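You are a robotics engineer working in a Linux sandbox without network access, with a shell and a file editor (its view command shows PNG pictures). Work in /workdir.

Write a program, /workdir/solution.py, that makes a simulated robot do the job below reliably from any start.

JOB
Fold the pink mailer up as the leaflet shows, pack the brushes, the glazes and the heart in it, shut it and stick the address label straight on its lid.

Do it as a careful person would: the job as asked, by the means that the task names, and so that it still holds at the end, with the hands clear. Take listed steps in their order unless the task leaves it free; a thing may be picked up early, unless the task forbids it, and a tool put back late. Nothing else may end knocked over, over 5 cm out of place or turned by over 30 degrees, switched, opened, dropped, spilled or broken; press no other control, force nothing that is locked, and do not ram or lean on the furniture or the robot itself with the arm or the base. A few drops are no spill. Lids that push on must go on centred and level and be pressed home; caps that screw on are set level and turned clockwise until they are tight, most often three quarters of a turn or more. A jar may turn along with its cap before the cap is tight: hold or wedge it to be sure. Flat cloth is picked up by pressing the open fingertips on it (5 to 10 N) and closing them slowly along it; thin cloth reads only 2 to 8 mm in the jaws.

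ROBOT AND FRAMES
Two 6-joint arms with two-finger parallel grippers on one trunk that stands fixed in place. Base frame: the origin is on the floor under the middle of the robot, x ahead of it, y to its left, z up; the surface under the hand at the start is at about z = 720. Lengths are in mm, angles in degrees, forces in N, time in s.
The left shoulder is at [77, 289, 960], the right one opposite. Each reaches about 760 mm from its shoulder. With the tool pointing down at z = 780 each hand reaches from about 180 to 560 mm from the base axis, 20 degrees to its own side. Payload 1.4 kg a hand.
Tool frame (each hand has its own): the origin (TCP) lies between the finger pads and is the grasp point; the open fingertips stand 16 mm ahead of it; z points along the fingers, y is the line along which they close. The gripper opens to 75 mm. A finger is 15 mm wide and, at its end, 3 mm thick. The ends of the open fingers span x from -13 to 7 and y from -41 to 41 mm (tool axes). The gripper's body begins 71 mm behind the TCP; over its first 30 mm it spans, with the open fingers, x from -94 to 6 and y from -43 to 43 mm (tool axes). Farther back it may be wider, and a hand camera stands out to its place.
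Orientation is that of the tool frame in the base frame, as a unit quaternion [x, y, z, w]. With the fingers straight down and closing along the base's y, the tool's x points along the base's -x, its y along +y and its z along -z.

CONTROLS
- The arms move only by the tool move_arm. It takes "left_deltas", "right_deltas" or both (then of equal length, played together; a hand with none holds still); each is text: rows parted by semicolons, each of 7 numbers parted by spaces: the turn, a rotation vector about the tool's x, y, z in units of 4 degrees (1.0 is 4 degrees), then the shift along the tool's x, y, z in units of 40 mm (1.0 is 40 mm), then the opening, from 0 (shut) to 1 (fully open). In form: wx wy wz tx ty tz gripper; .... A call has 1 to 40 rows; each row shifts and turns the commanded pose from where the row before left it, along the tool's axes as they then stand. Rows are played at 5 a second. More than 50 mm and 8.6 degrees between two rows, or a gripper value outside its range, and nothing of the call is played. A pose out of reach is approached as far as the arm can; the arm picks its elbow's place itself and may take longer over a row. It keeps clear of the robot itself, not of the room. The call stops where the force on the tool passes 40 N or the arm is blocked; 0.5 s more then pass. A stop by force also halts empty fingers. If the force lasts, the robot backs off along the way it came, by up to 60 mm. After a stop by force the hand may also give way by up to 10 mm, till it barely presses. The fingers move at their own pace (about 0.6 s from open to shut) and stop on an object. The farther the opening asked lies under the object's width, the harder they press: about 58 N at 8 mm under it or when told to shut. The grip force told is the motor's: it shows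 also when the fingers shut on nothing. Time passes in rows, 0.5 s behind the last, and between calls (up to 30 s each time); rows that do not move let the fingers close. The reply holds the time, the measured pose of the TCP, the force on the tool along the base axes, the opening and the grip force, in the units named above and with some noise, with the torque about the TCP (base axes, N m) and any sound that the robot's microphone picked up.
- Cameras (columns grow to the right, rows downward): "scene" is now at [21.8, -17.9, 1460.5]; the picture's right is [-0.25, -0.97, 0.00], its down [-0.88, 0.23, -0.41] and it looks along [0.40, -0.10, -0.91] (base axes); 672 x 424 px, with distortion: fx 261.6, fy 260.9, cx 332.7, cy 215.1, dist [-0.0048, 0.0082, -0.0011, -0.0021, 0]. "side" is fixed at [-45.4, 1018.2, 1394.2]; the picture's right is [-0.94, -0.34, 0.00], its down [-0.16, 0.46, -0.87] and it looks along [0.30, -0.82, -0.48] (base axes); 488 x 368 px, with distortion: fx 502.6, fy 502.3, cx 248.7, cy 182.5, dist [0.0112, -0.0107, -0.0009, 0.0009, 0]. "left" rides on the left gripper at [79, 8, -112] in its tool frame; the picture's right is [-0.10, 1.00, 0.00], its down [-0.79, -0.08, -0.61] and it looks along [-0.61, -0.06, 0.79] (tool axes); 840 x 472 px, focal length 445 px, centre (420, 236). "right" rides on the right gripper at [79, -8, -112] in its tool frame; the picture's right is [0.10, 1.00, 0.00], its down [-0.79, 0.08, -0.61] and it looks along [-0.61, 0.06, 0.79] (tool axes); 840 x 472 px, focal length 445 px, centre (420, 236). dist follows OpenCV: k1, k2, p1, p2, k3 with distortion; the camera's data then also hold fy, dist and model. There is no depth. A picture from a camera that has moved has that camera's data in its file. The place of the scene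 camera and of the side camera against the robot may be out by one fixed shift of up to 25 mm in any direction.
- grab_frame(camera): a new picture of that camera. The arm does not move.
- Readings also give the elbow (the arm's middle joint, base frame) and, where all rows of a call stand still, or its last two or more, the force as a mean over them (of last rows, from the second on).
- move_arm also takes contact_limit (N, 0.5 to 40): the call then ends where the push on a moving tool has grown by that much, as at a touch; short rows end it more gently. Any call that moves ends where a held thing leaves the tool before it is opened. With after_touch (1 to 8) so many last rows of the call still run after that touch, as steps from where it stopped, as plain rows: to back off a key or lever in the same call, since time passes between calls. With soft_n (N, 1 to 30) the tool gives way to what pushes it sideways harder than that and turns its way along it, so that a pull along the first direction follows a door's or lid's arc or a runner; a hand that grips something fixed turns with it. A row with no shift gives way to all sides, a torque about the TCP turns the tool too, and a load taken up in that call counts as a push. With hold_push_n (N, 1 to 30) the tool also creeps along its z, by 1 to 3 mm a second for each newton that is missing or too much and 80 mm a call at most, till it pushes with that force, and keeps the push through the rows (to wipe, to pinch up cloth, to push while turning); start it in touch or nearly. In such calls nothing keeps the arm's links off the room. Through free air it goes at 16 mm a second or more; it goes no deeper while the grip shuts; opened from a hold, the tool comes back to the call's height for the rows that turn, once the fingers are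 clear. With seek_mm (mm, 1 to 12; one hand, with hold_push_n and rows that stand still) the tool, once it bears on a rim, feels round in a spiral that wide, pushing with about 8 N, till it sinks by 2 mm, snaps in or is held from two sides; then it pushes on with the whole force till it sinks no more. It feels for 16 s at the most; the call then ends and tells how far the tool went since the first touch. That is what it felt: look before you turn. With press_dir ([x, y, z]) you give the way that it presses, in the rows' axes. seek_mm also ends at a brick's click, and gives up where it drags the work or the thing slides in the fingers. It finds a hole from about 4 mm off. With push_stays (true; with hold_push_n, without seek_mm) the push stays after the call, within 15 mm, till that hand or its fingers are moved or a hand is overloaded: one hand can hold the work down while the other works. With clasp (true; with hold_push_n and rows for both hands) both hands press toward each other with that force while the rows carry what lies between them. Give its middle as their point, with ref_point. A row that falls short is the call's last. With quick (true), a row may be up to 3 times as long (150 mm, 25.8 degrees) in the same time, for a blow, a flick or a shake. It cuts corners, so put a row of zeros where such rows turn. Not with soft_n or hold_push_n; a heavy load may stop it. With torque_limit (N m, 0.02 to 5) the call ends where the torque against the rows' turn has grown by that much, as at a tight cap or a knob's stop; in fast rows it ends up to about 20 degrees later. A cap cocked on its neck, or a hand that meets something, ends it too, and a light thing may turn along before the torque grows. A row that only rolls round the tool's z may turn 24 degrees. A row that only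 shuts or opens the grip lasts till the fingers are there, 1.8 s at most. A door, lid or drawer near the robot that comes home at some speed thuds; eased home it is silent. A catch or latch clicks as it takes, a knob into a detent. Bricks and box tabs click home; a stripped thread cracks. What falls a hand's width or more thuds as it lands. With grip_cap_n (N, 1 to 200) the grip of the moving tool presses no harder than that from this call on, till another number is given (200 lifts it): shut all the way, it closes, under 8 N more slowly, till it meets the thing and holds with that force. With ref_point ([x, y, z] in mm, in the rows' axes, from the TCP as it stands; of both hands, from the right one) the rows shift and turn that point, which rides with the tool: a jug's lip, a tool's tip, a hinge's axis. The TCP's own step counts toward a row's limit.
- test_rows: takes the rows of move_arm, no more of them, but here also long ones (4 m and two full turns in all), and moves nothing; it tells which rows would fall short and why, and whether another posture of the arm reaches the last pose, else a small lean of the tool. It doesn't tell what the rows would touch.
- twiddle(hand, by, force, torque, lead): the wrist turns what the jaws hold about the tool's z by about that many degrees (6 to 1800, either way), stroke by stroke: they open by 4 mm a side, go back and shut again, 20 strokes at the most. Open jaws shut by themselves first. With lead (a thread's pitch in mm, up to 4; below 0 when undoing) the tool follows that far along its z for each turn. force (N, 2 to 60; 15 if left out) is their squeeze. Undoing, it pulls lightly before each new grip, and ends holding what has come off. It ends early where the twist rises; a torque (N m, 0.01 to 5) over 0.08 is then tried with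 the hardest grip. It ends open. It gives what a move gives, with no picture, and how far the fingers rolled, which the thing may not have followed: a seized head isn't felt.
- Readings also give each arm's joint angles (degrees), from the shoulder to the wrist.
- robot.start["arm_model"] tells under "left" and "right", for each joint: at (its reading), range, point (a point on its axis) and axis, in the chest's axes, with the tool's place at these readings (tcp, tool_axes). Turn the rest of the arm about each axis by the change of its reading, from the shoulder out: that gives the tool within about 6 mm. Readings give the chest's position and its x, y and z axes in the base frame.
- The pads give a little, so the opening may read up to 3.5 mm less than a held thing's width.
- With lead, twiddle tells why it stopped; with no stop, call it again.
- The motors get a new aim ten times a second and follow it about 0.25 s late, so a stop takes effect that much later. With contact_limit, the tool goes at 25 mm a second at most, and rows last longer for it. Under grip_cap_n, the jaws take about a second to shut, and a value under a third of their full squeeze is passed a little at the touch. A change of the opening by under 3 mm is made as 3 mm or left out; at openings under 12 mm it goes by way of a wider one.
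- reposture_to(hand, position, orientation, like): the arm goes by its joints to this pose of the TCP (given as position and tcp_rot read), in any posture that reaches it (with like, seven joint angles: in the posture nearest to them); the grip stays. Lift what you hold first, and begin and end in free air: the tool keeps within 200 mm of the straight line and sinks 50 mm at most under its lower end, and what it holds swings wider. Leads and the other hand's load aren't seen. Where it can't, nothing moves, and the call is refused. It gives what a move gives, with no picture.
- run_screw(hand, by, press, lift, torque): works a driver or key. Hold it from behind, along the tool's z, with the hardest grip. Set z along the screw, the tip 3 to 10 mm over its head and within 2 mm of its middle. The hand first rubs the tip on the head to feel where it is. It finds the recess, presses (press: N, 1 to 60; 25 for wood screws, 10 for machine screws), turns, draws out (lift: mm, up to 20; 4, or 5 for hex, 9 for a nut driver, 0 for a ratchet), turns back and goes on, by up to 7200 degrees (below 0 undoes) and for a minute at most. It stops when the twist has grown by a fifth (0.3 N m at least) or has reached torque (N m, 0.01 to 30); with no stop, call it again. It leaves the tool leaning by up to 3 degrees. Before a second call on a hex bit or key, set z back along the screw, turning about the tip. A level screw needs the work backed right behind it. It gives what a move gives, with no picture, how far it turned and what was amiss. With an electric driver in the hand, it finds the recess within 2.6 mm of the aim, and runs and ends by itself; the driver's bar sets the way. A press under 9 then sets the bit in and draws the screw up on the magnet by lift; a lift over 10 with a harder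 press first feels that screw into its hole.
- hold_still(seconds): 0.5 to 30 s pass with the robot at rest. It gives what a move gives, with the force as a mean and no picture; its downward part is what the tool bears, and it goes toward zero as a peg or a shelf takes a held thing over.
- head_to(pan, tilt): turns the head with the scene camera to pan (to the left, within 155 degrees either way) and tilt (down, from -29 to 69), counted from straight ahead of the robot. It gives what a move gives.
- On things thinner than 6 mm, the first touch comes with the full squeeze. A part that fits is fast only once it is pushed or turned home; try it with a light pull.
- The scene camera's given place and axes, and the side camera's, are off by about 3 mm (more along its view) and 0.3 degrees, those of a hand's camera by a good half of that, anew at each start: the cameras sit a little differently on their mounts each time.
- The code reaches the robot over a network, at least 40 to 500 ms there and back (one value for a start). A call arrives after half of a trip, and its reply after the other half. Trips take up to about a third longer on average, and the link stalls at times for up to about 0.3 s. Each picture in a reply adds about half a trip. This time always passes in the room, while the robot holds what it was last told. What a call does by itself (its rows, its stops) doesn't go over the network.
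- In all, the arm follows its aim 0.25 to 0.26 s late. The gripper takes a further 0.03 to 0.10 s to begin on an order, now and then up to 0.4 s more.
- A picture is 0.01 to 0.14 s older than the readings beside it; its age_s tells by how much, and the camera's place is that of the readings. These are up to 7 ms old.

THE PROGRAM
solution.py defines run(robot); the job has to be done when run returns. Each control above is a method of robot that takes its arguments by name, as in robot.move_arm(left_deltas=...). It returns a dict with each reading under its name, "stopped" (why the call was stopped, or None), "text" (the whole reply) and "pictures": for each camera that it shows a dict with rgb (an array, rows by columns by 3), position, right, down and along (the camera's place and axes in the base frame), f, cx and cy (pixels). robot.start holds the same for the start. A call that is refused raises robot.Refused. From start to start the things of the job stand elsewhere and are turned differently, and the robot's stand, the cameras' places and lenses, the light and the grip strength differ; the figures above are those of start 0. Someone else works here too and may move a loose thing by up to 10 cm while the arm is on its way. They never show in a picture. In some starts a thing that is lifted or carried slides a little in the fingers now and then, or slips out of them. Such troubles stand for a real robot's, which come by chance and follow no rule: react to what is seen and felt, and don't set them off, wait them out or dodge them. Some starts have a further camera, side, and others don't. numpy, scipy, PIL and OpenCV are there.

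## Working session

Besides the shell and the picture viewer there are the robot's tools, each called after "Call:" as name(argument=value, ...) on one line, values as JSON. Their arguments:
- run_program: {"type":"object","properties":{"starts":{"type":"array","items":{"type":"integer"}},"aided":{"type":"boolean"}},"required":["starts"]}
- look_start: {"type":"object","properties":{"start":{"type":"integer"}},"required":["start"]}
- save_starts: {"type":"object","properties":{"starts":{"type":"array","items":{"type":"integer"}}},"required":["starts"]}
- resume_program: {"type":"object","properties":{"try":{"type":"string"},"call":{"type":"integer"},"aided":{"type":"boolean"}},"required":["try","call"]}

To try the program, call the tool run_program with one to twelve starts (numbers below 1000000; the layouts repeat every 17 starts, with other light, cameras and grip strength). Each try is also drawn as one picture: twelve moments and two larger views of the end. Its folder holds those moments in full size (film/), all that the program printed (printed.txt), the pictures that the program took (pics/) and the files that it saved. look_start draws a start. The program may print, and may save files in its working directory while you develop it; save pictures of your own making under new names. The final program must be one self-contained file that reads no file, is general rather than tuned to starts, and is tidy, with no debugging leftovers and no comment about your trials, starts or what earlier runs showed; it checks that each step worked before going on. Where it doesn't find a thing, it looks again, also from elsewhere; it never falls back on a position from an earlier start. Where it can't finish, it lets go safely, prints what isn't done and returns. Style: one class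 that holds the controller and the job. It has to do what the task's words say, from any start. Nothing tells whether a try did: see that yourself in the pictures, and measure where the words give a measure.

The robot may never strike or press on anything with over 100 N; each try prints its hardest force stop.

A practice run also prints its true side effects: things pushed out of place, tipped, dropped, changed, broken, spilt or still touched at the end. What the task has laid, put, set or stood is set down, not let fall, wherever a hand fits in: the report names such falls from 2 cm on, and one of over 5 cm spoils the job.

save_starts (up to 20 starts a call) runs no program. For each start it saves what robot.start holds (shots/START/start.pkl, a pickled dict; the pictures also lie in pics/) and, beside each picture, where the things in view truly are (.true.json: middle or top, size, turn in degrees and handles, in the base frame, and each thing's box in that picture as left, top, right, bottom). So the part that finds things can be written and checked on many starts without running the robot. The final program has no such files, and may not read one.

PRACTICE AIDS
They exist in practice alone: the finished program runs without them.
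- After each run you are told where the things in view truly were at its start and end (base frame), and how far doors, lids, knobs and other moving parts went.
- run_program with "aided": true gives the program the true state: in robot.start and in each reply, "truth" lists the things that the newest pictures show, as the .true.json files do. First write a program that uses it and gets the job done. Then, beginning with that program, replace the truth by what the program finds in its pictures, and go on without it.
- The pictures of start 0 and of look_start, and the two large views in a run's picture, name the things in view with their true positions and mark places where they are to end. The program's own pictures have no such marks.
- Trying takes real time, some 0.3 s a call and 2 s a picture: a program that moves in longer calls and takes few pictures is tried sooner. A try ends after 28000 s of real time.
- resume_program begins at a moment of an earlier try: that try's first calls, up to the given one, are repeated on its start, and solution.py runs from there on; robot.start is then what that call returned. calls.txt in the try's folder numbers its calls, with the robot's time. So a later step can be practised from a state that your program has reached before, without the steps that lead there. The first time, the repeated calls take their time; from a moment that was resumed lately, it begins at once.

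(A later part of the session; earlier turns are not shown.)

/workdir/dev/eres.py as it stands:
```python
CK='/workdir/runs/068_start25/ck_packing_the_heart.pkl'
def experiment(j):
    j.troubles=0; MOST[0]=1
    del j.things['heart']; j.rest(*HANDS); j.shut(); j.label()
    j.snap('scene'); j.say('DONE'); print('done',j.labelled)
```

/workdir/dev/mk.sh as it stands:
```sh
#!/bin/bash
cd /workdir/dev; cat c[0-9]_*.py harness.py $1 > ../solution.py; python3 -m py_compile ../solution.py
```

```bash
cd /workdir && cat dev/c1_arm.py dev/c3_move.py
```

```text
class Packer:
    """The controller of the two arms, and the job."""

    def __init__(self, robot):
        self.robot = robot
        self.random = np.random.default_rng(0)
        self.things, self.places = {}, {}   # the solids to keep clear of, and the poses of things' tops
        self.edge = 0.0                     # x of the table's near edge
        self.carrier = None                 # the hand that has the mailer in its jaws
        self.clicks = 0                     # how many clicks have been heard
        self.labelled = None                # how far off its place the label was seen on the lid
        self.planned = np.eye(4)            # the mailer's pose for which the present step was planned
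        self.room, self.least = 9.0, 0.1    # the least room in the plans made so far, and the least that will do
        self.arms = {hand: self.read_model(robot.start, hand) for hand in HANDS}
        self.take(robot.start)
        self.x = np.zeros(STATES)
        spread = np.zeros(STATES)
        spread[ERRORS['scene']] = SCENE_SPREAD
        for hand in HANDS:
            spread[ERRORS[hand]] = ARM_SPREAD
        self.P = np.diag(np.maximum(spread, 0.01) ** 2)
        for hand, arm in self.arms.items():
            arm.grip = min(1.0, arm.opening / 75)
            self.resync(hand)

    # ------------------------------------------------------------ kinematics

    @staticmethod
    def read_model(start, hand):
        """The arm's measures, from its joints as they stand when all of them read zero."""
        model, used = start['arm_model'][hand], [0, 1, 3, 4, 5, 6]
        T, p = pose(start['chest position']), []
        for i in used:
            p.append(apply(T, model['point'][i]))
            T = T @ about(np.array(model['point'][i]), turn(unit(model['axis'][i]) * -model['at'][i]))
        tcp, fore = apply(T, model['tcp']), p[3] - p[2]
        return SimpleNamespace(
            limits=np.array(model['range'])[used], base=np.r_[p[0][:2], p[1][2]],
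            links=np.array([p[1][0] - p[0][0], p[2][2] - p[1][2], np.linalg.norm(fore), p[5][2] - p[3][2]]),
            bend=np.arctan2(-fore[0], fore[2]), wrist=np.array([p[5][0] - tcp[0], 0, -abs(tcp[1] - p[4][1])]),
            q=None, way=np.zeros(6), cargo=np.zeros((0, 4)), retreat=[])

    def take(self, reply):
        """Keeps the readings of a reply."""
        self.reply = reply
        for hand, arm in self.arms.items():
            q = np.array(reply[hand + '_joint angles'])[[0, 1, 3, 4, 5, 6]]
            if arm.q is not None:
                arm.way = np.where(np.abs(q - arm.q) > 0.25, np.sign(q - arm.q), arm.way)
            arm.q = q
            arm.read = pose(reply[hand + '_position'], Rotation.from_quat(reply[hand + '_tcp_rot']).as_matrix())
            arm.opening = reply[hand + '_opening']
            arm.force = np.array(reply[hand + '_contact_force'])

    def chain(self, hand, q):
        """The tool's pose and the joints' places and axes, for one or many sets of joint angles."""
        arm, s = self.arms[hand], SIDE[hand]
        a = np.moveaxis(np.radians(q), -1, 0)[..., None]
        up, sin, cos = np.array([0, 0, 1.0]), np.sin(a), np.cos(a)
        out, side = cos[0] * [1, 0, 0] + sin[0] * [0, s, 0], cos[0] * [0, s, 0] - sin[0] * [1, 0, 0]
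        points = [arm.base + 0 * out, arm.base + arm.links[0] * out]
        for length, pitch in zip(arm.links[1:], (a[1], a[1] + a[2] - arm.bend, a[1] + a[2] + a[3])):
            link, across = np.sin(pitch) * out + np.cos(pitch) * up, np.cos(pitch) * out - np.sin(pitch) * up
            points.append(points[-1] + length * link)
        z = sin[4] * link + cos[4] * side
        x = cos[5] * across - sin[5] * (cos[4] * link - sin[4] * side)
        T = np.zeros(z.shape[:-1] + (4, 4))
        T[..., :3, :3] = np.stack([x, np.cross(z, x), z], -1)
        T[..., :3, 3], T[..., 3, 3] = points[-1] - T[..., :3, :3] @ arm.wrist, 1
        return T, np.stack(points + points[-1:], -2), s * np.stack([up + 0 * z, side, side, side, across, z], -2)

    def solve(self, hand, T):
        """Joint angles for one or many poses, and how many degrees are left to the nearest limit."""
        arm, mirror = self.arms[hand], np.array([1, SIDE[hand], 1])
        w = (T[..., :3, 3] + T[..., :3, :3] @ arm.wrist - arm.base) * mirror
        q1 = np.arctan2(w[..., 1], w[..., 0])
        (xo, xs, xu), (zo, zs, zu) = [
            (v[..., 0] * np.cos(q1) + v[..., 1] * np.sin(q1), v[..., 1] * np.cos(q1) - v[..., 0] * np.sin(q1), v[..., 2])
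            for v in (T[..., :3, 0] * mirror, T[..., :3, 2] * mirror)]
        q5, pitch = np.arccos(np.clip(zs, -1, 1)), np.arctan2(zo, zu) % (2 * np.pi)
        sin, cos = np.sin(pitch), np.cos(pitch)
        q6 = np.arctan2(xs * np.sin(q5) - (xo * sin + xu * cos) * zs, xo * cos - xu * sin)
        offset, upper, fore, last = arm.links
        r, h = np.hypot(w[..., 0], w[..., 1]) - offset - last * sin, w[..., 2] - last * cos
        span = (r * r + h * h - upper ** 2 - fore ** 2) / (2 * upper * fore)
        elbow = np.arccos(np.clip(span, -1, 1))
        q2 = np.arctan2(r, h) - np.arctan2(fore * np.sin(elbow), upper + fore * np.cos(elbow))
        q = np.degrees(np.stack([q1, q2, elbow + arm.bend, pitch - q2 - elbow - arm.bend, q5, q6], -1))
        margin = np.minimum(q - arm.limits[:, 0], arm.limits[:, 1] - q).min(-1)
        return q, np.minimum(margin, (0.97 - span) * 100)

    def load(self, hand, q):
        """Roughly the torques of the arm's own weight about its joints, in N m."""
        T, p, axes = self.chain(hand, q)
        torque = np.zeros(6)
        for centre, mass, last in (((p[1] + p[2]) / 2, 1.4, 2), ((p[2] + p[3]) / 2, 1.0, 3),
                                   (p[4] - 40 * SIDE[hand] * axes[4], 0.8, 4), (apply(T, [-44, 0, -100]), 0.7, 6)):
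            moment = np.cross(centre - p[:last], [0, 0, -0.00981 * mass])
            torque[:last] += (moment * axes[:last]).sum(1)
        return torque - [0, 10, 5, 0.5, 0, 0]

    def flaws(self, hand, errors, load, way=0.0):
        """How the arm's base truly stands, and what the joints truly have beyond their readings."""
        sag = load * [0, 0.035 + errors[17], 0, 0.7 + errors[18], 0.4 + errors[19], 0]
        play = way * np.array([0.11, 0.03, 0, 0.01, 0.05, 0.04])
        tilt = turn([errors[9] - 0.35 * SIDE[hand], errors[10] - 1.0, 0])
        return pose(errors[6:9]) @ about(self.arms[hand].base - [0, 0, 41], tilt), errors[:6] + sag - play

    def offset(self, hand, q, errors=None, way=0.0, load=None):
        """The motion that leads from where the tool is read to where it truly is."""
        base, more = self.flaws(hand, self.x[ERRORS[hand]] if errors is None else errors,
                                self.load(hand, q) if load is None else load, way)
        true, read = self.chain(hand, np.array([q + more, q]))[0]
        return base @ true @ inverse(read)

    def tool(self, hand):
        """The best estimate of where the tool truly is."""
        arm = self.arms[hand]
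        return self.offset(hand, arm.q, way=arm.way) @ arm.read

    def joints_for(self, hand, goal):
        """Joint readings at which the tool truly is at the goal, and the margin to the limits."""
        errors = self.x[ERRORS[hand]]
        q, margin = self.solve(hand, inverse(self.flaws(hand, errors, np.zeros(6))[0]) @ goal)
        q = q - self.flaws(hand, errors, self.load(hand, q - errors[:6]))[1]
        return q, self.solve(hand, self.chain(hand, q)[0])[1] if margin > -3 else margin

    # ------------------------------------------------------------ motion

    def resync(self, hand):
        """Takes the place where the arm stands as its aim."""
        arm = self.arms[hand]
        arm.command, arm.goal, arm.aim = arm.read, self.tool(hand), arm.q.copy()
        arm.trim, arm.drag, arm.push, arm.bearing = np.zeros(6), np.zeros(6), np.zeros(3), np.array([1.5, 0, TIP])

    def realign(self, hand):
        """In free air a hand stands where it is told to: if it does not, a stop has shifted the commanded pose."""
        arm = self.arms[hand]
        if np.linalg.norm(apply(self.chain(hand, arm.aim)[0], [0, 0, TIP]) - apply(arm.read, [0, 0, TIP])) > 9:
            self.note('realign', hand, self.miss(hand))
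            arm.command, arm.aim, arm.trim = self.chain(hand, arm.q + arm.drag * FRICTION)[0], arm.q, np.zeros(6)
            self.drive({hand: [self.joints_for(hand, arm.goal)[0]]}, pushes={hand: np.zeros(3)})

    def command_for(self, hand, q, push):
        """The pose to command so that the joints come to q and the fingertips push with a force."""
        arm = self.arms[hand]
        arm.drag = np.clip(arm.drag + (q - arm.aim) * 4, -1, 1)
        arm.aim, arm.push = q, push
        T, points, axes = self.chain(hand, q)
        torque = (np.cross(apply(T, arm.bearing) - points, push) * axes).sum(1) / 1000
        return self.chain(hand, q + arm.trim + arm.drag * FRICTION + np.degrees(torque / STIFFNESS))[0]

    def drive(self, aims, grips=None, pushes=None, ramp=False, **options):
        """Leads the arms through lists of joint angles; all begin and end together."""
        count = max(max(len(qs), int(np.linalg.norm((pushes or {}).get(hand, 0) - self.arms[hand].push) / 3.5) * (hand in (pushes or {})))
                    for hand, qs in aims.items())
        commands, openings = {}, {}
        for hand, qs in aims.items():
            arm = self.arms[hand]
            qs = np.array([arm.aim, *qs])
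            qs = np.array([np.interp(np.linspace(0, 1, count + 1), np.linspace(0, 1, len(qs)), q) for q in qs.T]).T
            push = np.linspace(arm.push, (pushes or {}).get(hand, arm.push), count + 1)
            commands[hand] = [self.command_for(hand, q, force) for q, force in zip(qs[1:], push[1:])]
            grip = (grips or {}).get(hand, arm.grip)
            openings[hand], arm.grip = np.linspace(arm.grip if ramp else grip, grip, count + 1)[1:], grip
        rows = {hand: [] for hand in aims}
        for k in range(count):
            parts = max(len(between(self.arms[hand].command, commands[hand][k], 45, 8)) for hand in aims)
            for hand in aims:
                arm = self.arms[hand]
                for part in range(parts, 0, -1):
                    command = blend(arm.command, commands[hand][k], 1 / part)
                    D, arm.command = inverse(arm.command) @ command, command
                    row = (*rotvec(D[:3, :3]) / 4, *D[:3, 3] / 40, openings[hand][k])
                    rows[hand].append(' '.join(f'{v:.5f}' for v in row))
        return all(self.send({hand: r[k:k + 40] for hand, r in rows.items()}, **options)
                   for k in range(0, len(next(iter(rows.values()))), 40))

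    def send(self, rows, firm=True, **options):
        self.take(self.robot.move_arm(**{hand + '_deltas': '; '.join(r) for hand, r in rows.items()}, **options))
        self.clicks += self.reply['text'].count('click')
        short = np.array(re.findall(r'short by ([\d.]+) mm and ([\d.]+) deg', self.reply['text']), float).reshape(-1, 2)
        if self.reply['stopped'] or (short > (8, 6)).any():
            for hand in rows:
                self.resync(hand)
            if firm:
                raise Failed('an arm was stopped: ' + str(self.reply['stopped'] or 'out of reach'))
            return False
        return True

    def play(self, paths, grips=None, pushes=None, step=15.0, swing=4.0, **options):
        """Leads hands straight from pose to pose."""
        aims = {}
        for hand, path in paths.items():
            goals = [self.arms[hand].goal]
            for T in path:
                goals += between(goals[-1], T, step, swing)
            aims[hand], margins = zip(*[self.joints_for(hand, T) for T in goals[1:]])
            if min(margins) < -6:
                raise Failed(f'the {hand} arm cannot reach {goals[-1][:3, 3].round()}')
            aims[hand] = np.clip(aims[hand], *(self.arms[hand].limits + [1.5, -1.5]).T)
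        for hand, path in paths.items():
            self.arms[hand].goal = path[-1]
        return self.drive(aims, grips, pushes, **options)

    def move(self, hand, *path, opening=None, push=None, **options):
        """Moves one hand. Where card that springs out of the jaws cuts the move short, it is taken up again."""
        arm = self.arms[hand]
        path, push = path or [arm.goal], np.array(arm.push if push is None else push, float)
        for _ in range(4):
            if self.play({hand: path}, None if opening is None else {hand: opening / 75}, {hand: push}, **options):
                return True
            if 'left the tool' not in self.reply['text']:
                break
            path = path[-1:]
        return False

    def miss(self, hand):
        """How far the fingertips are from their goal, in the mailer's axes."""
        return self.box()[:3, :3].T @ (apply(self.tool(hand), [0, 0, TIP]) - apply(self.arms[hand].goal, [0, 0, TIP]))

    def settle(self, *hands, within=1.0, tries=3):
        """Takes out what friction, sag and light loads leave between the hands and their goals."""
        for _ in range(tries):
            aims = {}
            for hand in hands:
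                arm = self.arms[hand]
                if np.linalg.norm(self.miss(hand)) > within:
                    arm.aim = self.joints_for(hand, arm.goal)[0]
                    short = arm.aim - arm.q
                    turned = (np.abs(short) > 0.12) & (short * arm.drag < 0)
                    arm.trim = np.clip(arm.trim + np.where(turned, 0, short), -2.5, 2.5)
                    arm.drag = np.where(turned, np.sign(short), arm.drag)
                    aims[hand] = [arm.aim]
            if not aims:
                return
            self.drive(aims)
```

```bash
cd /workdir && cat dev/c2_see.py
```

```text
    # ------------------------------------------------------------ pictures

    def shot(self, name):
        """A new picture, with its camera's data and the measures of colour that are used."""
        return self.develop(name, self.robot.grab_frame(camera=name)['pictures'][name])

    def develop(self, name, picture):
        R = Rotation.from_matrix(np.array([picture[k] for k in ('right', 'down', 'along')]).T).as_matrix()
        rgb = cv2.GaussianBlur(picture['rgb'].astype(np.float32), (0, 0), 0.8)
        light = rgb.mean(-1)
        cam = SimpleNamespace(
            name=name, told=pose(picture['position'], R), fx=picture['f'], fy=picture.get('fy', picture['f']),
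            cx=picture['cx'], cy=picture['cy'], dist=picture.get('dist'), raw=picture['rgb'], rgb=rgb,
            light=light, pink=(rgb[..., 0] + rgb[..., 2] - 2 * rgb[..., 1]) / (light + 8))
        if name in HANDS:
            arm = self.arms[name]
            cam.q, cam.way, cam.load = arm.q, arm.way, self.load(name, arm.q)
        cam.hidden = self.robot_mask(cam)
        return cam

    def camera(self, cam, x=None):
        """The true pose of a picture's camera."""
        e = (self.x if x is None else x)[ERRORS[cam.name]]
        if cam.name == 'scene':
            return pose(cam.told[:3, 3] + e[:3], turn(e[3:]) @ cam.told[:3, :3])
        return self.offset(cam.name, cam.q, e, cam.way, cam.load) @ cam.told @ nudge(e[11:17])

    def robot_mask(self, cam):
        """Where the robot may hide things in a picture."""
        T, mask = self.camera(cam), np.zeros(cam.light.shape, np.uint8)
        solids = [[(x, y, z) for x in (-100, 158) for y in (-480, 480) for z in (830, 900)]]
        for hand, arm in self.arms.items():
            for side in (-1, 1):
                solids.append(apply(self.tool(hand), [(x, side * (arm.opening / 2 + y), z) for z, back, thick in FINGER
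                                                      for x in (back - 2, 9) for y in (-2, thick + 2)]))
            solids.append(apply(self.tool(hand), [(x, y, z) for x in (-95, 9) for y in (-50, 50) for z in (-50, -90)]))
            if hand != cam.name:
                p = self.chain(hand, arm.q)[1]
                solids.append(apply(self.tool(hand), [(x, y, z) for x in (0, 98) for y in (-22, 22) for z in (-104, -140)]))
                for centre in np.concatenate([np.linspace(p[a], p[b], 12) for a, b in ((0, 2), (2, 3), (3, 4))]):
                    uv, depth = project(cam, T, centre)
                    if depth > 60 and np.abs(uv).max() < 3000:
                        cv2.circle(mask, (int(uv[0]), int(uv[1])), int(cam.fx * 62 / depth), 1, -1)
        for corners in solids:
            uv, depth = project(cam, T, np.array(corners, float))
            if (depth > 15).sum() > 3:
                cv2.fillConvexPoly(mask, cv2.convexHull(np.int32(np.clip(uv[depth > 15], -9999, 9999))), 1)
        return mask.astype(np.float32)

    # ------------------------------------------------------------ following the mailer

    def box(self, x=None):
        x = self.x if x is None else x
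        return pose([x[0], x[1], TABLE], rz(x[2]))

    def angles(self, x=None):
        return dict(zip(CREASES, (self.x if x is None else x)[FOLDS]))

    def assume(self, index, value, spread):
        """Replaces one entry of the estimate."""
        self.x[index] = value
        self.P[index, :] = self.P[:, index] = 0
        self.P[index, index] = spread ** 2

    def expect(self, angles, spread):
        for name, angle in angles.items():
            self.assume(FOLDS.start + CREASES.index(name), angle, spread)

    def loosen(self, shift, swing):
        """Allows for the mailer having slid."""
        self.P[BOX, BOX] += np.diag([shift, shift, swing]) ** 2.0

    def silhouette(self, cam, T, poses):
        """The mailer as a camera at T, in the mailer's frame, would see it."""
        mask = np.zeros(cam.light.shape, np.uint8)
        for name, panel in PANELS.items():
            for z in (0.0, CARD):
                uv, depth = project(cam, T, apply(poses[name], [(*p, z) for p in panel[3]]))
                if depth.min() > 10:
                    cv2.fillPoly(mask, [np.round(uv * 8).astype(np.int32)], 1, shift=3)
        return mask.astype(np.float32)

    def outline(self, cam, T, poses):
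        """Points of the mailer's outline in a picture: panel, place in the blank, pixel and normal."""
        mask, found = self.silhouette(cam, T, poses), []
        for k, name in enumerate(PANELS):
            points, normals = RIMS[name]
            eye = apply(inverse(poses[name]), T[:3, 3])
            points = points + [0, 0, CARD / 2 * np.sign(eye[2] - CARD / 2)]
            uv, depth = project(cam, T, apply(poses[name], points))
            along = project(cam, T, apply(poses[name], points + np.cross(normals, [0, 0, 1])))[0] - uv
            out = project(cam, T, apply(poses[name], points + normals))[0] - uv
            n = np.c_[along[:, 1], -along[:, 0]] / (np.linalg.norm(along, axis=1)[:, None] + 1e-9)
            n *= np.sign((n * out).sum(1))[:, None]
            gap = (2 + 3.5 * cam.fx / np.maximum(depth, 30))[:, None]
            keep = ((depth > 30) & (sample(mask, uv + n * gap, 1) < 0.1) & (sample(mask, uv + n * 2 * gap, 1) < 0.1)
                    & (sample(mask, uv - n * 3, 0) > 0.9) & (sample(cam.hidden, uv, 1) < 0.1))
            found.append((np.full(keep.sum(), k), points[keep], uv[keep], n[keep]))
        return [np.concatenate(part) for part in zip(*found)]

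    @staticmethod
    def pink_edges(cam, uv, n, reach):
        """Along each normal the nearest step from pink to something that is neither pink nor the robot."""
        widest = np.ceil(reach.max())
        t = np.arange(-widest - 3, widest + 3.1, 0.5)
        line = uv[:, None] + n[:, None] * t[None, :, None]
        pink, light = sample(cam.pink, line), sample(cam.light, line)
        inner, outer, t = pink[:, :-12], pink[:, 12:], t[6:-6]
        step = (pink * light)[:, 4:-8] - (pink * light)[:, 8:-4]
        good = ((inner > 0.15) & (inner - outer > 0.2) & (outer < 0.12) & (light[:, 12:] > 0.55 * light[:, :-12])
                & (np.abs(t) <= reach[:, None]))
        score = np.where(good, step * (1 - 0.4 * np.abs(t) / reach[:, None]), 0)
        best = np.nan_to_num(score).argmax(1)
        return score[np.arange(len(best)), best] > 4, uv + n * t[best][:, None]

    def track(self, cam, rounds=9):
        """Fits the estimate to the mailer's outline in a picture. Returns False, and leaves it, if that fails."""
        start, prior = np.r_[self.x, np.zeros(6)], np.diag(np.r_[np.zeros(STATES), SHOT_SPREAD] ** 2)
        prior[:STATES, :STATES] = self.P
        x, known = start.copy(), np.linalg.inv(prior)
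        for turn_no in range(rounds):
            uv, n, J = self.outline_slopes(cam, x)
            if len(uv) < 12:
                return True
            doubt = np.sqrt(np.einsum('ij,jk,ik->i', J, prior, J))
            reach = np.clip(2.5 * doubt * 0.62 ** turn_no, 3, 70)
            found, seen = self.pink_edges(cam, uv, n, reach)
            miss = ((seen - uv) * n).sum(1)
            weight = found / (1 + (miss / (0.35 * reach)) ** 2) / np.maximum(1.5, 0.3 * reach) ** 2
            P = np.linalg.inv(known + J.T @ (J * weight[:, None]))
            x += P @ (known @ (start - x) + J.T @ (weight * miss))
        agree = (found & (np.abs(miss) < 2)).mean()
        self.tracked(cam, len(uv), agree, x[:STATES])
        if agree < 0.3:
            return len(uv) < 40
        self.x, self.P = x[:STATES], P[:STATES, :STATES]
        for hand, arm in self.arms.items():
            arm.goal = self.offset(hand, arm.aim) @ self.chain(hand, arm.aim)[0]
        return True

    def outline_slopes(self, cam, x):
        """The outline at an estimate, and how far it moves along its normals with each entry."""
        def view(x):
            return inverse(self.box(x)) @ self.camera(cam, x) @ nudge(x[STATES:])

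        T, poses = view(x), panel_poses(self.angles(x))
        panel, points, uv, n = self.outline(cam, T, poses)
        frames = np.array(list(poses.values()))[panel]
        places = np.einsum('nij,nj->ni', frames[:, :3, :3], points) + frames[:, :3, 3]
        J = np.zeros((len(uv), len(x)))
        for i in np.r_[BOX, ERRORS[cam.name], STATES:len(x)]:
            other = x.copy()
            other[i] += 0.01
            J[:, i] = ((project(cam, view(other), places)[0] - uv) * n).sum(1) / 0.01
        for k, name in enumerate(PANELS):
            while PANELS[name][0] and (panel == k).any():
                parent, point, axis, _ = PANELS[name]
                axis, arm = poses[parent][:3, :3] @ [*axis, 0], places[panel == k] - apply(poses[parent], [*point, 1])
                moved = project(cam, T, places[panel == k] + np.radians(0.1) * np.cross(axis, arm))[0]
                J[panel == k, FOLDS.start + CREASES.index(name)] = ((moved - uv[panel == k]) * n[panel == k]).sum(1) * 10
                name = parent
        return uv, n, J

    def top_view(self, cam, image, frame, half, scale, height=0.0):
        """A picture redrawn as seen from above, on a plane of a frame; `scale` is mm a pixel."""
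        X, Y = np.meshgrid(np.arange(-half[0], half[0] + 0.1, scale), np.arange(-half[1], half[1] + 0.1, scale))
        uv, depth = project(cam, self.camera(cam), apply(frame, np.stack([X, Y, np.full_like(X, height)], -1)))
        uv[depth < 20] = -99
        uv = np.clip(uv, -99, 9999).astype(np.float32)
        return cv2.remap(image, uv[..., 0], uv[..., 1], cv2.INTER_LINEAR)

    @staticmethod
    def votes(cam):
        """1 where a picture shows pink, -1 where it clearly shows something else, 0 where that is open."""
        return np.float32(np.where(cam.pink > 0.17, 1.0, np.where(cam.light > 60, -1.0, 0.0)) * (1 - cam.hidden))

    def search_mailer(self, cam, swing):
        """Seeks the mailer, folded as it is, over the whole table and within a swing of its turn."""
        frame, half, scale = pose([400, 0, TABLE]), (620, 780), 5.0
        view, poses = self.top_view(cam, self.votes(cam), frame, half, scale), panel_poses(self.angles())
        eye, best = self.camera(cam)[:3, 3] - self.box()[:3, 3], (-1.0, None)
        for yaw in self.x[2] + np.arange(-swing, swing + 1, 3):
            shape = np.zeros((141, 141), np.uint8)
            for name, panel in PANELS.items():
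                p = apply(pose(R=rz(yaw)) @ poses[name], [(*corner, 0) for corner in panel[3]])
                corners = (p + (p - eye) * p[:, 2:] / (eye[2] - p[:, 2:]))[:, :2] / scale + 70
                cv2.fillPoly(shape, [np.round(corners * 8).astype(np.int32)], 1, shift=3)
            shape = np.float32(2.0 * shape - cv2.dilate(shape, np.ones((9, 9))))
            _, score, _, (u, v) = cv2.minMaxLoc(cv2.matchTemplate(view, shape / np.abs(shape).sum(), cv2.TM_CCORR))
            best = max(best, (score, [400 - half[0] + (u + 70) * scale, -half[1] + (v + 70) * scale, wrap(yaw)]))
        self.note('searched', best[0], best[1])
        for i, spread in enumerate((12, 12, 3)):
            self.assume(i, best[1][i], spread)
        return best[0] > 0.3

    def gauge(self, cam, name):
        """Corrects a crease's angle if another one fits the pink in a picture better. Returns whether it did."""
        T, votes, folds = inverse(self.box()) @ self.camera(cam), self.votes(cam), self.angles()
        angles = np.arange(*SPANS.get(name.split()[-1], (0, 111)), 4.0)
        fit = np.array([(votes * self.silhouette(cam, T, panel_poses({**folds, name: a}))).sum() for a in angles])
        likely = angles[fit >= fit.max() - 15 - 0.2 * np.ptp(fit)]
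        self.note('gauge', name, 'expected %.0f' % folds[name], 'likely', likely[[0, -1]], 'range %.0f' % np.ptp(fit))
        wrong = np.abs(likely - folds[name]).min() > 4
        if wrong:
            self.expect({name: angles[fit.argmax()]}, 6)
        return wrong

    # ------------------------------------------------------------ finding the other things

    @staticmethod
    def paint(look, yaw, scale, slant, ground):
        """A thing as it is redrawn from above, and the area to compare. `slant` is where its sides show."""
        size = int(np.linalg.norm(look[0], axis=1).max() / scale) + 1
        image, area = np.full((2 * size + 1, 2 * size + 1, 3), ground, np.uint8), np.zeros((2 * size + 1,) * 2, np.uint8)

        def fill(canvas, outline, colour, shift=0.0):
            corners = (outline @ rz(yaw)[:2, :2].T + shift) / scale + size
            cv2.fillPoly(canvas, [np.round(corners * 16).astype(np.int32)], colour, cv2.LINE_8, 4)

        fill(area, look[0], 1)
        for outline, colour, height in look[1:]:
            for depth in np.arange(0, height, scale):
                fill(image, outline, np.multiply(colour, 0.6 if sum(colour) > 200 else 0.8).tolist(), slant * depth)
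        for outline, colour, _ in look[1:]:
            fill(image, outline, colour)
        return cv2.GaussianBlur(image.astype(np.float32), (0, 0), 0.8), area.astype(np.float32)

    def match(self, cam, name, frame, reach, yaws, scale, ground):
        """The best likeness of a thing whose top lies in the plane of a frame, and its pose there."""
        eye = apply(inverse(frame), self.camera(cam)[:3, 3])
        half = (np.linalg.norm(LOOKS[name][0], axis=1).max() // scale + 1 + np.ceil(np.divide(reach, scale))) * scale
        seen = np.float32(self.top_view(cam, 1 - cam.hidden, frame, half, scale) > 0.99)
        view = (self.top_view(cam, cam.rgb, frame, half, scale) - 128) * seen[..., None]
        channels, squares, best = cv2.split(view), (view ** 2).sum(-1), (-1.0, frame)

        def sums(image, template):
            return cv2.matchTemplate(image, template, cv2.TM_CCORR).astype(float)

        for yaw in yaws:
            image, area = self.paint(LOOKS[name], yaw, scale, eye[:2] / eye[2], ground)
            image = (image - image[area > 0].mean(0)) * area[..., None]
            count = np.maximum(sums(seen, area), 1)
            view_sum = np.array([sums(channel, area) for channel in channels])
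            image_sum = np.array([sums(seen, channel) for channel in cv2.split(image)])
            both = sums(view, image) - (view_sum * image_sum).sum(0) / count
            view_spread = sums(squares, area) - (view_sum ** 2).sum(0) / count
            image_spread = sums(seen, (image ** 2).sum(-1)) - (image_sum ** 2).sum(0) / count
            whole = (image ** 2).sum()
            score = both / np.sqrt(np.maximum(view_spread, 0.15 * whole) * np.maximum(image_spread, 0.7 * whole))
            v, u = np.unravel_index(score.argmax(), score.shape)
            if score[v, u] > best[0]:
                shift = (np.array([u, v]) - (np.array(score.shape[::-1]) - 1) / 2) * scale
                best = (score[v, u], frame @ pose([*shift, 0], rz(yaw)))
        return best

    def locate(self, cam, name, frame, reach, swing, ground):
        """Seeks a thing within a reach and a swing of a frame, coarsely and then finely."""
        fine = np.linalg.norm(self.camera(cam)[:3, 3] - frame[:3, 3]) / cam.fx * 0.7
        coarse = max(np.ptp(LOOKS[name][0], axis=0).min() / 24, 1.4 * fine)
        frame = self.match(cam, name, frame, np.multiply(reach, (1, 1)), np.arange(-swing, swing + 1, 6), coarse, ground)[1]
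        frame = self.match(cam, name, frame, (2 * coarse,) * 2, np.arange(-6, 6.1, 2), (coarse * fine) ** 0.5, ground)[1]
        return self.match(cam, name, frame, (coarse,) * 2, np.arange(-1.5, 1.6, 0.5), fine, ground)

    def keep(self, name, T):
        """Notes where the top of a thing is, and the room that it takes up."""
        self.places[name] = T
        if name in GOODS:
            self.things[name] = block(T, GOODS[name].length, GOODS[name].width, -GOODS[name].height, 0)
        elif name == 'leaflet':
            self.things[name] = prism(T @ pose(R=rx(-25)), oblong(440, 300, 150), -200, 310)
        else:
            self.things[name] = prism(T, *{'board': (oblong(174, 244), -BOARD, 0), 'label': (oblong(56, 82), -4, 3),
                                           'feeder': (oblong(124, 122, 45), -FEEDER, 0)}[name])

    def find_things(self, cam):
        """Finds the furnishings, the board, the goods and the feeder in a picture of the whole table."""
        view = self.top_view(cam, cam.rgb * (1 - cam.hidden[..., None]), pose([550, 0, TABLE]), (350, 900), 5.0)
        x, y, light = np.arange(200, 901, 5), np.arange(-900, 901, 5), view.mean(-1)
        green = (view[..., 1] - view[..., 0]) / (light + 8)
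        table, wood = (green > 0) & (light > 60), (green < -0.1) & (view[..., 2] < 0.9 * view[..., 1])
        middle, far = np.abs(y) < 450, x > 450
        off = (table[middle].sum(0) < 0.15 * wood[middle].sum(0)) & (x < 450)
        self.edge = x[off].max(initial=0) + 5
        bare = table[:, far].sum(1) < 0.1 * (light[:, far] > 0).sum(1)
        for hand, s in SIDE.items():
            side = np.abs(y[bare & (-s * y > 400)]).min(initial=900) + 30
            self.things[hand + ' furniture'] = block(pose([800, -s * (side + 300), 0]), 800, 600, 0, 900 if s < 0 else 2000)
        for name, centre, top, reach, swing, ground in (
                ('leaflet', (720, 0), 0, (300, 250), 42, GREEN), ('feeder', (420, -420), FEEDER, 280, 66, GREEN),
                ('glazes', (450, 330), BOARD + GOODS['glazes'].height, 330, 180, WOOD)):
            score, T = self.locate(cam, name, pose([*centre, TABLE + top], rz(-90)), reach, swing, ground)
            self.note('found', name, '%.2f' % score, T[:3, 3])
            if score < 0.5:
                return False
            self.keep(name, T)
        self.keep('label', self.places['feeder'])
        board = pose([0, 0, -GOODS['glazes'].height]) @ self.places['glazes']
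        self.keep('board', self.locate(cam, 'board', board, 60, 18, GREEN)[1])
        for name, y in (('brushes', 75), ('heart', -75)):
            self.keep(name, board @ pose([0, y, GOODS[name].height], rz(-90 * (name == 'heart'))))
            self.seek(cam, name, 60, 180)
        return True

    def ground(self, point):
        """The height over the table, and the colour, of what lies under a point."""
        if (np.abs(apply(inverse(self.box()), point)[:2]) < (98, 62)).all():
            return CARD, PINK
        return (BOARD, WOOD) if distance(self.things['board'], np.array([*point[:2], TABLE + 1])) < 0 else (0, GREEN)

    def seek(self, cam, name, reach, swing):
        """Looks in a picture for one of the goods, within a reach of where it was. Returns whether it is there."""
        last, found = self.places[name], [(0.0, None)]
        for height, colour in {self.ground(last[:3, 3])} if reach < 100 else {(CARD, PINK), (BOARD, WOOD), (0, GREEN)}:
            frame = pose([0, 0, TABLE + height + GOODS[name].height - last[2, 3]]) @ last
            score, T = self.locate(cam, name, frame, reach, swing, colour)
            found.append((score - 0.15 * (self.ground(T[:3, 3])[0] != height), T))
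        score, T = max(found, key=lambda entry: entry[0])
        self.note('seek', cam.name, name, '%.2f' % score, T is not None and difference(T, last)[[0, 1, 5]])
        if score > 0.62:
            self.keep(name, T)
        return score > 0.62
```

```bash
cd /workdir && grep -n -i -E "label|TROUBLE" runs/069_start25/log.txt | cut -c1-220 | head -50; grep -n "def lab" -A22 dev/harness.py; cat dev/res.sh; cat dev/e51.py
```

```text
28:  label plan [-7.5 -0.  36.3 46.6] [167.7  18.  -17.6]
30:  label 0.89 [-1.4 -1.2  1.5]
31:  label plan [-9.  -0.  35.6 46. ] [162.   14.4 -15.5]
32:#653 scoop 0 label [413.0, -312.0, 795.0] yaw -116.0 tilt 0 [795.0, 796.0] tip [ 391.7 -299.2  802. ] o30.7 bru [ 0. 43. 11.] y0 t0; gla [ 1. 16. 12.] y0 t0; hea [  1. -24.  11.] y1 t0
33:#655 scoop 1 label [413.0, -312.0, 797.0] yaw -116.0 tilt 0 [795.0, 798.0] tip [ 397.1 -301.8  803.2] o30.7 bru [ 0. 43. 11.] y0 t0; gla [ 1. 16. 12.] y0 t0; hea [  1. -24.  11.] y1 t0
34:#657 scoop 2 label [413.0, -313.0, 800.0] yaw -116.0 tilt 0 [795.0, 804.0] tip [ 398.7 -302.4  808.5] o30.7 bru [ 0. 43. 11.] y0 t0; gla [ 1. 16. 12.] y0 t0; hea [  1. -24.  11.] y1 t0
35:#659 scoop 3 label [415.0, -314.0, 803.0] yaw -119.0 tilt 7 [795.0, 812.0] tip [ 394.  -301.2  803.5] o0.2 bru [ 0. 43. 11.] y0 t0; gla [ 1. 16. 12.] y0 t0; hea [  1. -24.  11.] y1 t0
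36:#662 lifted label [406.0, -308.0, 849.0] yaw -120.0 tilt 40 [823.0, 874.0] tip [ 390.2 -299.9  866.4] o0.2 bru [ 0. 43. 11.] y0 t0; gla [ 1. 16. 12.] y0 t0; hea [  1. -24.  11.] y1 t0
38:#669 near label [420.0, -56.0, 820.0] yaw -95.0 tilt 50 [789.0, 850.0] tip [404.9 -55.5 840.5] o0.2 bru [ 0. 43. 11.] y0 t0; gla [ 1. 16. 12.] y0 t0; hea [  1. -24.  11.] y1 t0; add [ 25.  12. 100.] y-5 t50
39:#671 down label [409.0, -58.0, 794.0] yaw -95.0 tilt 5 [783.0, 806.0] tip [384.6 -54.9 795.3] o0.2 bru [ 0. 43. 11.] y0 t0; gla [ 1. 16. 12.] y0 t0; hea [  1. -24.  11.] y1 t0; add [27.  1. 74.] y-5 t5
41:#682 off label [404.0, -59.0, 785.0] yaw -94.0 tilt 2 [783.0, 787.0] tip [352.3 -48.1 831.9] o14.4 bru [ 0.8 43.  11. ] y0 t0; gla [ 0.3 16.  12. ] y0 t0; hea [  1.6 -23.   11. ] y1 t0; add [27.  -2.5 65. ] y-5 t2
43:  TROUBLE sticking the label on an arm was stopped: out of reach rest:1021 go:1010 drive:818 <genexpr>:818 send:829
47:#691 t1568 STEP sticking the label on | box[413, -34, 721] y-88 t0 F89 B90 L81 T96 lfe89 lbe89 rfe89 rbe90 lo89 lt88 li90 ro89 rt88 ri90 lw88 rw88 | off [-0.   1.4  0. ] L+5 T-8 lfe-4 lbe-4 rt+4 bru [ 0.5 43.  11. ] y
48:  label plan [-5.9 -0.  36.5 46.1] [132.7  20.1 -13.9]
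50:  label 0.16 [-19.3  34.    6.5]
51:  label 0.30 [52.7 65.3  1. ]
52:  label 0.28 [34.9 75.8 -1.5]
53:  TROUBLE sticking the label on the label is not to be seen until_done:2116 perform:1166 stick_label:2093 spot_label:1983
95:    def lab(self, tag, hand):
96-        if not self.robot.truth: return
97-        self.shot(hand); t = self.robot.truth.get('address label'); T = self.tool(hand); I = inverse(T)
98-        log('#%d' % self.robot.n, tag, 'label', t['centre'], 'yaw', t['yaw'], 'tilt', t['tilt'], t['foot_top_z'], 'tip', apply(T, [1.5, 0, TIP]), 'o%.1f' % self.arms[hand].opening, self.goods())
99-    def snap(self, *names):
100-        if self.KEEP: return [self.shot(n) for n in names]
101-    def done(self): pickle.dump(Dev.DATA, open('data.pkl', 'wb'))
102-def plan_name():
103-    return [f.name for f in traceback.extract_stack() if f.name not in ('why', 'chosen', 'choose', 'plan_name')][-1]
104-def where(e): return ' '.join('%s:%d' % (f.name, f.lineno) for f in traceback.extract_tb(e.__traceback__)[-5:])
105-def run(robot):
106-    j = Dev.make(robot, CK)
107-    try: experiment(j)
108-    except Failed as e:
109-        log('FAILED', e, where(e)); print('FAILED', e); j.snap('scene'); log(j.truth())
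110-    except KeyboardInterrupt: print('too many troubles'); j.snap('scene')
111-    finally: j.done()
#!/bin/bash
# res.sh <ck file> [most troubles] [python body]
cd /workdir; body=${3:-"j.fold(); j.fill(); j.shut(); j.label()"}
cat > dev/eres.py <<F
CK='$(realpath $1)'
def experiment(j):
    j.troubles=0; MOST[0]=${2:-3}
    $body
    j.snap('scene'); j.say('DONE'); print('done',j.labelled)
F
bash dev/mk.sh eres.py; python3 -c "
import pickle; from types import SimpleNamespace
print('call',pickle.load(open('$1','rb'))[0])"
CK=None
def experiment(j):
    j.survey(); j.say('surveyed'); j.mark('cal')
    pickle.dump(dict(things=j.things,places=j.places,edge=j.edge,x=j.x),open('world.pkl','wb'))
    T=j.robot.truth
    if T:
        m=T['pink mailer']; G=j.box()@inverse(pose([*m['centre'][:2],720],rz(m['yaw'])))
        for n,k in (('brushes','brushes'),('glazes','glazes'),('heart','heart'),('board','goods board'),('label','address label')):
            if k in T:
                t=T[k]; log('ERR',n,difference(j.places[n],G@pose([*t['centre'][:2],t['foot_top_z'][1]],rz(t['yaw']-90*(n=='heart'))))[[0,1,2,5]])
    log('edge',j.edge,'leaflet',j.places['leaflet'][:3,3],{h:j.things[h+' furniture'].T[1,3] for h in HANDS})
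    j.fold(); j.fill(); j.shut(); j.label(); j.snap('scene'); j.say('DONE'); print('done',j.labelled)
```

```bash
cd /workdir && grep -n -E "def (withdraw|hold|let_go|standing|handles|drag)\b" -A24 dev/c5_fold.py | cut -d- -f2- | cut -c1-170 | head -170
```

```text
193:    def hold(self, holder):
        above, T = self.shifted(holder.path)
        self.go(holder.hand, above, holder.opening)
        if holder.opening == 0:
            self.move(holder.hand, pose([0, 0, 4]) @ T, step=8)
            self.settle(holder.hand)
        self.move(holder.hand, T, step=6)
        self.move(holder.hand, push=[0, 0, -holder.force])
        self.say('holds', holder.hand)

    @staticmethod
204:    def standing(R, point):
        """The pose in which the lowest corner of the fingertips is on a point."""
        return pose(point - min(apply(pose(R=R), [(7, 0, TIP), (-4, 0, TIP)]), key=lambda p: p[2]), R)

208:    def let_go(self, hand):
        self.move(hand, push=[0, 0, 0])
        self.move(hand, pose([0, 0, 30]) @ self.arms[hand].goal, step=10)
        self.rest(hand)

    def contact(self, name, state, stretch, depth=16, upper=False):
        """Where a panel can be pushed: under a stretch of its edge, with the fingertips up to `depth` from it."""
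        frame = self.box() @ panel_poses({**self.angles(), **state})[name]
        R = frame[:3, :3] @ crease_frame(name)[:3, :3]
        return SimpleNamespace(name=name, state=state, depth=depth, out=R[:, 1], way=R[:, 2] * (-1 if upper else 1),
                               ends=apply(frame, [(*p, CARD * upper) for p in stretch]))

    @staticmethod
    def touching(contact, share, R):
        """The pose in which the shut fingers, turned by R, touch a panel at a contact."""
        p = (SHUT_TIP - [1.5, 0, TIP]) @ R.T
        out, high = p @ contact.out, p @ contact.way
        edge = [1 - share, share] @ contact.ends
        lag = 14 if contact.way[2] < 0.5 else np.clip(edge[2] - TABLE - 6, 3, 14)
        depth = out[high > lag].min(initial=contact.depth)
        tip = edge - depth * contact.out - high[out <= depth + 1e-6].max(initial=0) * contact.way
        return pose(tip - R @ [1.5, 0, TIP] - np.clip(10 - depth, 0, 5) * contact.out, R)

    @staticmethod
    def steepness(contact, R):
-
364:    def handles(self):
        """The hands, and the standing panels, by which the mailer can be dragged."""
        folds = self.angles()
        if self.carrier:
            return [(self.carrier, None)]
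        if max(folds['left outer'], folds['right outer']) > 80:
            return [(hand, 'front') for hand in HANDS if folds['lid'] < 30]
        return [(hand, side + ' back ear') for hand, side in (('right', 'right'), ('left', 'left'), ('right', 'left'), ('left', 'right'))
                if folds[side + ' back ear'] > 70]

374:    def drag(self, place, hand, name):
        """Slides the mailer to a place by a standing panel or, without one, by what the hand holds already."""
        arm, start = self.arms[hand], self.box()
        boxes = [blend(start, self.box(place), share) for share in np.linspace(0, 1, 4)]
        if name:
            path = self.pinch_path(hand, name, [{'box': box} for box in boxes])
        else:
            path = [box @ inverse(start) @ arm.goal for box in boxes[:1] * 2 + boxes]
        yield
        push = arm.push
        if name:
            path = self.approach(hand, path, PINCH)
            self.pinch(hand, name, path)
        self.move(hand, push=[0, 0, 0])
        self.move(hand, *path[3:], step=10, swing=3)
        self.settle(hand)
        self.x[BOX] += place - [*start[:2, 3], np.degrees(np.arctan2(start[1, 0], start[0, 0]))]
        self.say('dragged', hand)
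        if name:
            self.unpinch(hand)
            self.rest(hand)
        else:
            self.move(hand, push=push)
        self.loosen(4, 2)
        self.watch()
-
514:    def withdraw(self, hand):
        """Takes a hand off whatever it holds or presses, and away. What it carries is set down first."""
        arm = self.arms[hand]
        if arm.retreat:
            self.move(hand, *arm.retreat, push=[0, 0, 0], step=6, firm=False)
            self.expect({'back': 40}, 5)
        if len(arm.cargo) and arm.opening > 15:
            depth = apply(arm.goal, [0, 0, TIP])[2] - TABLE
            self.move(hand, pose([0, 0, -depth]) @ arm.goal, step=5, firm=False, contact_limit=8)
        self.move(hand, opening=min(75, arm.opening + 22), push=[0, 0, 0], firm=False, grip_cap_n=200)
        arm.bearing, arm.cargo, arm.retreat = np.array([1.5, 0, TIP]), np.zeros((0, 4)), []
        self.carrier = None if self.carrier == hand else self.carrier
        ways = [pose([0, 0, up]) @ arm.goal @ pose([0, 0, -back])
                for back, up in ((0, 0), (55, 0), (45, 30), (20, 55), (0, 70), (90, 0), (70, 50), (30, 90), (0, 120))]
        q, margin = self.true_joints(hand, np.array(ways))
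        room = np.minimum(self.clearance(hand, q, arm.grip * 75), margin / 3)
        self.move(hand, ways[np.minimum(room, 1.5).argmax()], step=10, firm=False)
        self.rest(hand)

    def seat(self, hand):
        """Slides down over a rolled wall and presses its ridge with the body of the hand, till the tabs click.

        The tops of the ears lock under the ridge by friction, so the hand works them down by swaying from side to side.
        """
        arm, after = self.arms[hand], 5
```

```bash
cd /workdir && sed -n 37,47p runs/069_start25/log.txt | cut -c1-420; sed -n 1,60p dev/harness.py | cut -c1-200; cat dev/pdata.py; ls runs/069_start25 | head -30
```

```text
  track right 179 0.97 moved [0. 0. 0.]
#669 near label [420.0, -56.0, 820.0] yaw -95.0 tilt 50 [789.0, 850.0] tip [404.9 -55.5 840.5] o0.2 bru [ 0. 43. 11.] y0 t0; gla [ 1. 16. 12.] y0 t0; hea [  1. -24.  11.] y1 t0; add [ 25.  12. 100.] y-5 t50
#671 down label [409.0, -58.0, 794.0] yaw -95.0 tilt 5 [783.0, 806.0] tip [384.6 -54.9 795.3] o0.2 bru [ 0. 43. 11.] y0 t0; gla [ 1. 16. 12.] y0 t0; hea [  1. -24.  11.] y1 t0; add [27.  1. 74.] y-5 t5
#678 t1543 holds l miss[ 0.6 -1.   0.1] F[2 3 9] o0 | box[407, -32, 721] y-90 t0
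#682 off label [404.0, -59.0, 785.0] yaw -94.0 tilt 2 [783.0, 787.0] tip [352.3 -48.1 831.9] o14.4 bru [ 0.8 43.  11. ] y0 t0; gla [ 0.3 16.  12. ] y0 t0; hea [  1.6 -23.   11. ] y1 t0; add [27.  -2.5 65. ] y-5 t2
  !683 ['right hand out of reach, approached as far as the arm can: row 1 (row 1: the arm would meet the other arm; short by 19.0 mm and 1.0 degrees)']
  TROUBLE sticking the label on an arm was stopped: out of reach rest:1021 go:1010 drive:818 <genexpr>:818 send:829
  realign left [-2.8 -9.9  3.5]
  track scene 447 1.00 moved [ 4.5 -0.5  2.2]
#691 t1568 watched | box[413, -34, 721] y-88 t0 F89 B90 L81 T96 lfe89 lbe89 rfe89 rbe90 lo89 lt88 li90 ro89 rt88 ri90 lw88 rw88 | off [-0.   1.4  0. ] L+5 T-8 lfe-4 lbe-4 rt+4 bru [ 0.5 43.  11. ] y0 t0; gla [ 0.5 15.  12. ] y0 t0; hea [  1.2 -24.1  11. ] y1 t0; add [26.  -0.9 75. ] y-5 t7
#691 t1568 STEP sticking the label on | box[413, -34, 721] y-88 t0 F89 B90 L81 T96 lfe89 lbe89 rfe89 rbe90 lo89 lt88 li90 ro89 rt88 ri90 lw88 rw88 | off [-0.   1.4  0. ] L+5 T-8 lfe-4 lbe-4 rt+4 bru [ 0.5 43.  11. ] y0 t0; gla [ 0.5 15.  12. ] y0 t0; hea [  1.2 -24.1  11. ] y1 t0; add [26.  -0.9 75. ] y-5 t7

import pickle, os, glob, json, time as _time, traceback
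np.set_printoptions(precision=1, suppress=True, linewidth=220)
SHORT = {'front wall': 'F', 'back wall': 'B', 'lid': 'L', 'tuck flap': 'T', 'left front ear': 'lfe', 'left back ear': 'lbe', 'right front ear': 'rfe', 'right back ear': 'rbe',
         'left outer wall': 'lo', 'left wall top': 'lt', 'left inner wall': 'li', 'right outer wall': 'ro', 'right wall top': 'rt', 'right inner wall': 'ri', 'left lid wing': 'lw', 'right lid wing': '
LONG = {'F': 'front', 'B': 'back', 'L': 'lid', 'T': 'flap', 'lfe': 'left front ear', 'lbe': 'left back ear', 'rfe': 'right front ear', 'rbe': 'right back ear', 'lo': 'left outer', 'lt': 'left top', 'l
        'ro': 'right outer', 'rt': 'right top', 'ri': 'right inner', 'lw': 'left wing', 'rw': 'right wing'}
LOGFILE, MOST = [None], [5]
def log(*a):
    if LOGFILE[0] is None: LOGFILE[0] = open('log.txt', 'w')
    print(*a, file=LOGFILE[0], flush=True)
class Counter:
    def __init__(s, robot, n=0): s.r, s.n, s.start, s.Refused, s.truth, s.pics = robot, n, robot.start, robot.Refused, {}, 0
    def __getattr__(s, k):
        def f(**kw):
            r = getattr(s.r, k)(**kw); s.n += 1
            if r.get('truth'):
                new = {t['name']: t for t in r['truth']}
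                for wall in ('front', 'back'):
                    for side in ('left', 'right'):
                        e, m = new.get('pink mailer %s %s ear' % (side, wall)), new.get('pink mailer', s.truth.get('pink mailer'))
                        if e and m and 'pink mailer %s wall' % wall not in new:
                            a = np.array(e['axis']) * (1 if (side == 'left') == (wall == 'back') else -1); y = rz(m['yaw'])[:, 1] * (1 if wall == 'back' else -1)
                            new['pink mailer %s wall' % wall] = dict(now=np.degrees(np.arctan2(a[2], a @ y)))
                s.truth.update(new)
            if k != 'grab_frame' and k != 'test_rows':
                ex = [l for l in r['text'].split('\n') if l and not l.startswith(('left_', 'right_', 'chest', 'head', 'time', 'left joints', 'right joints'))]
                ex = [l[:200] for l in ex if not l.startswith('stops so far')]
                if ex: log('  !%d' % s.n, ex)
            return r
        return f
class Dev(Packer):
    DATA, WHY, KEEP = [], 0, True
    def truth(self):
        T = self.robot.truth; out = []
        for k, v in SHORT.items():
            t = T.get('pink mailer ' + k)
            if t and abs(t['now']) > 1.5: out.append('%s%d' % (v, t['now']))
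        m = T.get('pink mailer')
        return (('box%s y%d t%d ' % ([int(v) for v in m['centre']], m['yaw'], m['tilt'])) if m else '') + ' '.join(out)
    def belief(self):
        T = self.robot.truth; A = self.angles(); m = T.get('pink mailer')
        if not m: return 'est %s ' % self.x[:3] + ' '.join('%s%d' % (k, A[v]) for k, v in LONG.items() if abs(A[v]) > 1.5)
        off = ['%s%+d' % (v, A[LONG[v]] - T['pink mailer ' + k]['now']) for k, v in SHORT.items() if 'pink mailer ' + k in T and abs(A[LONG[v]] - T['pink mailer ' + k]['now']) > 4]
        return 'off %s ' % np.r_[self.x[:2] - m['centre'][:2], wrap(self.x[2] - m['yaw'])] + ' '.join(off)
    def say(self, tag, *hands):
        s = '#%d t%d %s ' % (self.robot.n, self.reply['time'], tag)
        for h in hands:
            a = self.arms[h]; s += '%s miss%s F%s o%.0f ' % (h[0], self.miss(h), (self.box()[:3, :3].T @ a.force).round().astype(int), a.opening)
        t = self.truth().split(); old = getattr(self, 'told', []); self.told = t
        if not hands: log(s + '| ' + ' '.join(t), '|', self.belief(), self.goods()); return
        if t[:5] == old[:5]: t = t[5:]
        log(s + '| ' + ' '.join(w for w in t if w not in old[5:]))
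    def mark(self, name):
        d = {k: v for k, v in self.__dict__.items() if k not in ('robot', 'reply')}
        pickle.dump((self.robot.n, self.reply['time'], d), open('ck_%s.pkl' % name, 'wb')); log('MARK', name, 'call', self.robot.n, 'time %d cpu %d' % (self.reply['time'], _time.process_time()))
    @classmethod
    def make(cls, robot, ck=None):
        if ck is None: return cls(Counter(robot))
        n, t, d = pickle.load(open(ck, 'rb')); j = cls.__new__(cls); j.__dict__.update(d); j.robot = Counter(robot, n); j.reply = robot.start; j.robot.truth = {'pink mailer': dict(centre=[*j.x[:2], 72
exec(open('/workdir/dev/fake.py').read())
_J={}
def load(run):
    """pictures of a run, with a controller that holds the estimate of that moment"""
    n=int(run.split('start')[-1]); out=[]
    for d in pickle.load(open(f'/workdir/runs/{run}/data.pkl','rb')):
        j=Packer(Fake(n%17)); j.x=d['x'].copy(); j.P=d['P'].copy()
        for h in HANDS: j.arms[h].q=d['q'][h]; j.arms[h].read=j.chain(h,d['q'][h])[0]; j.arms[h].opening=d.get('o',{}).get(h,75)
        c=SimpleNamespace(**d['cam'])
        if 'png' in d: c.raw=cv2.imdecode(d['png'],1); j.places=d['places']
        pic=dict(rgb=c.raw,position=c.told[:3,3],right=c.told[:3,0],down=c.told[:3,1],along=c.told[:3,2],f=c.fx,fy=c.fy,cx=c.cx,cy=c.cy,dist=c.dist)
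        cam=j.develop(c.name,pic)
        if c.name in HANDS: cam.way=c.way
        out.append(SimpleNamespace(j=j,cam=cam,tag=d['tag'],truth=d['truth'],d=d))
    return out
def sheet(tiles,cols,path='/tmp/m.png',w=None):
    if w: tiles=[cv2.resize(t,(w,int(t.shape[0]*w/t.shape[1])),interpolation=cv2.INTER_AREA) for t in tiles]
    H=max(t.shape[0] for t in tiles); W=max(t.shape[1] for t in tiles)
    tiles=[np.pad(t if t.ndim==3 else np.dstack([t]*3),((0,H-t.shape[0]),(0,W-t.shape[1]),(0,0))) for t in tiles]
    tiles+=[tiles[0]*0]*(-len(tiles)%cols)
    cv2.imwrite(path,np.vstack([np.hstack(tiles[i:i+cols]) for i in range(0,len(tiles),cols)]).clip(0,255).astype(np.uint8)[...,::-1])
def mine(e,name,z=None):
    m=e.truth['pink mailer']; t=e.truth[name]
    G=e.j.box()@inverse(pose([*m['centre'][:2],720],rz(m['yaw'])))
    return G@pose([*t['centre'][:2],t['foot_top_z'][1] if z is None else z],rz(t['yaw']-90*(name=='heart')))
np.set_printoptions(precision=1,suppress=True)
calls.txt
ck_bending_the_lid_by_80_degrees.pkl
data.pkl
film
film.png
log.txt
pics
printed.txt
solution.py
```

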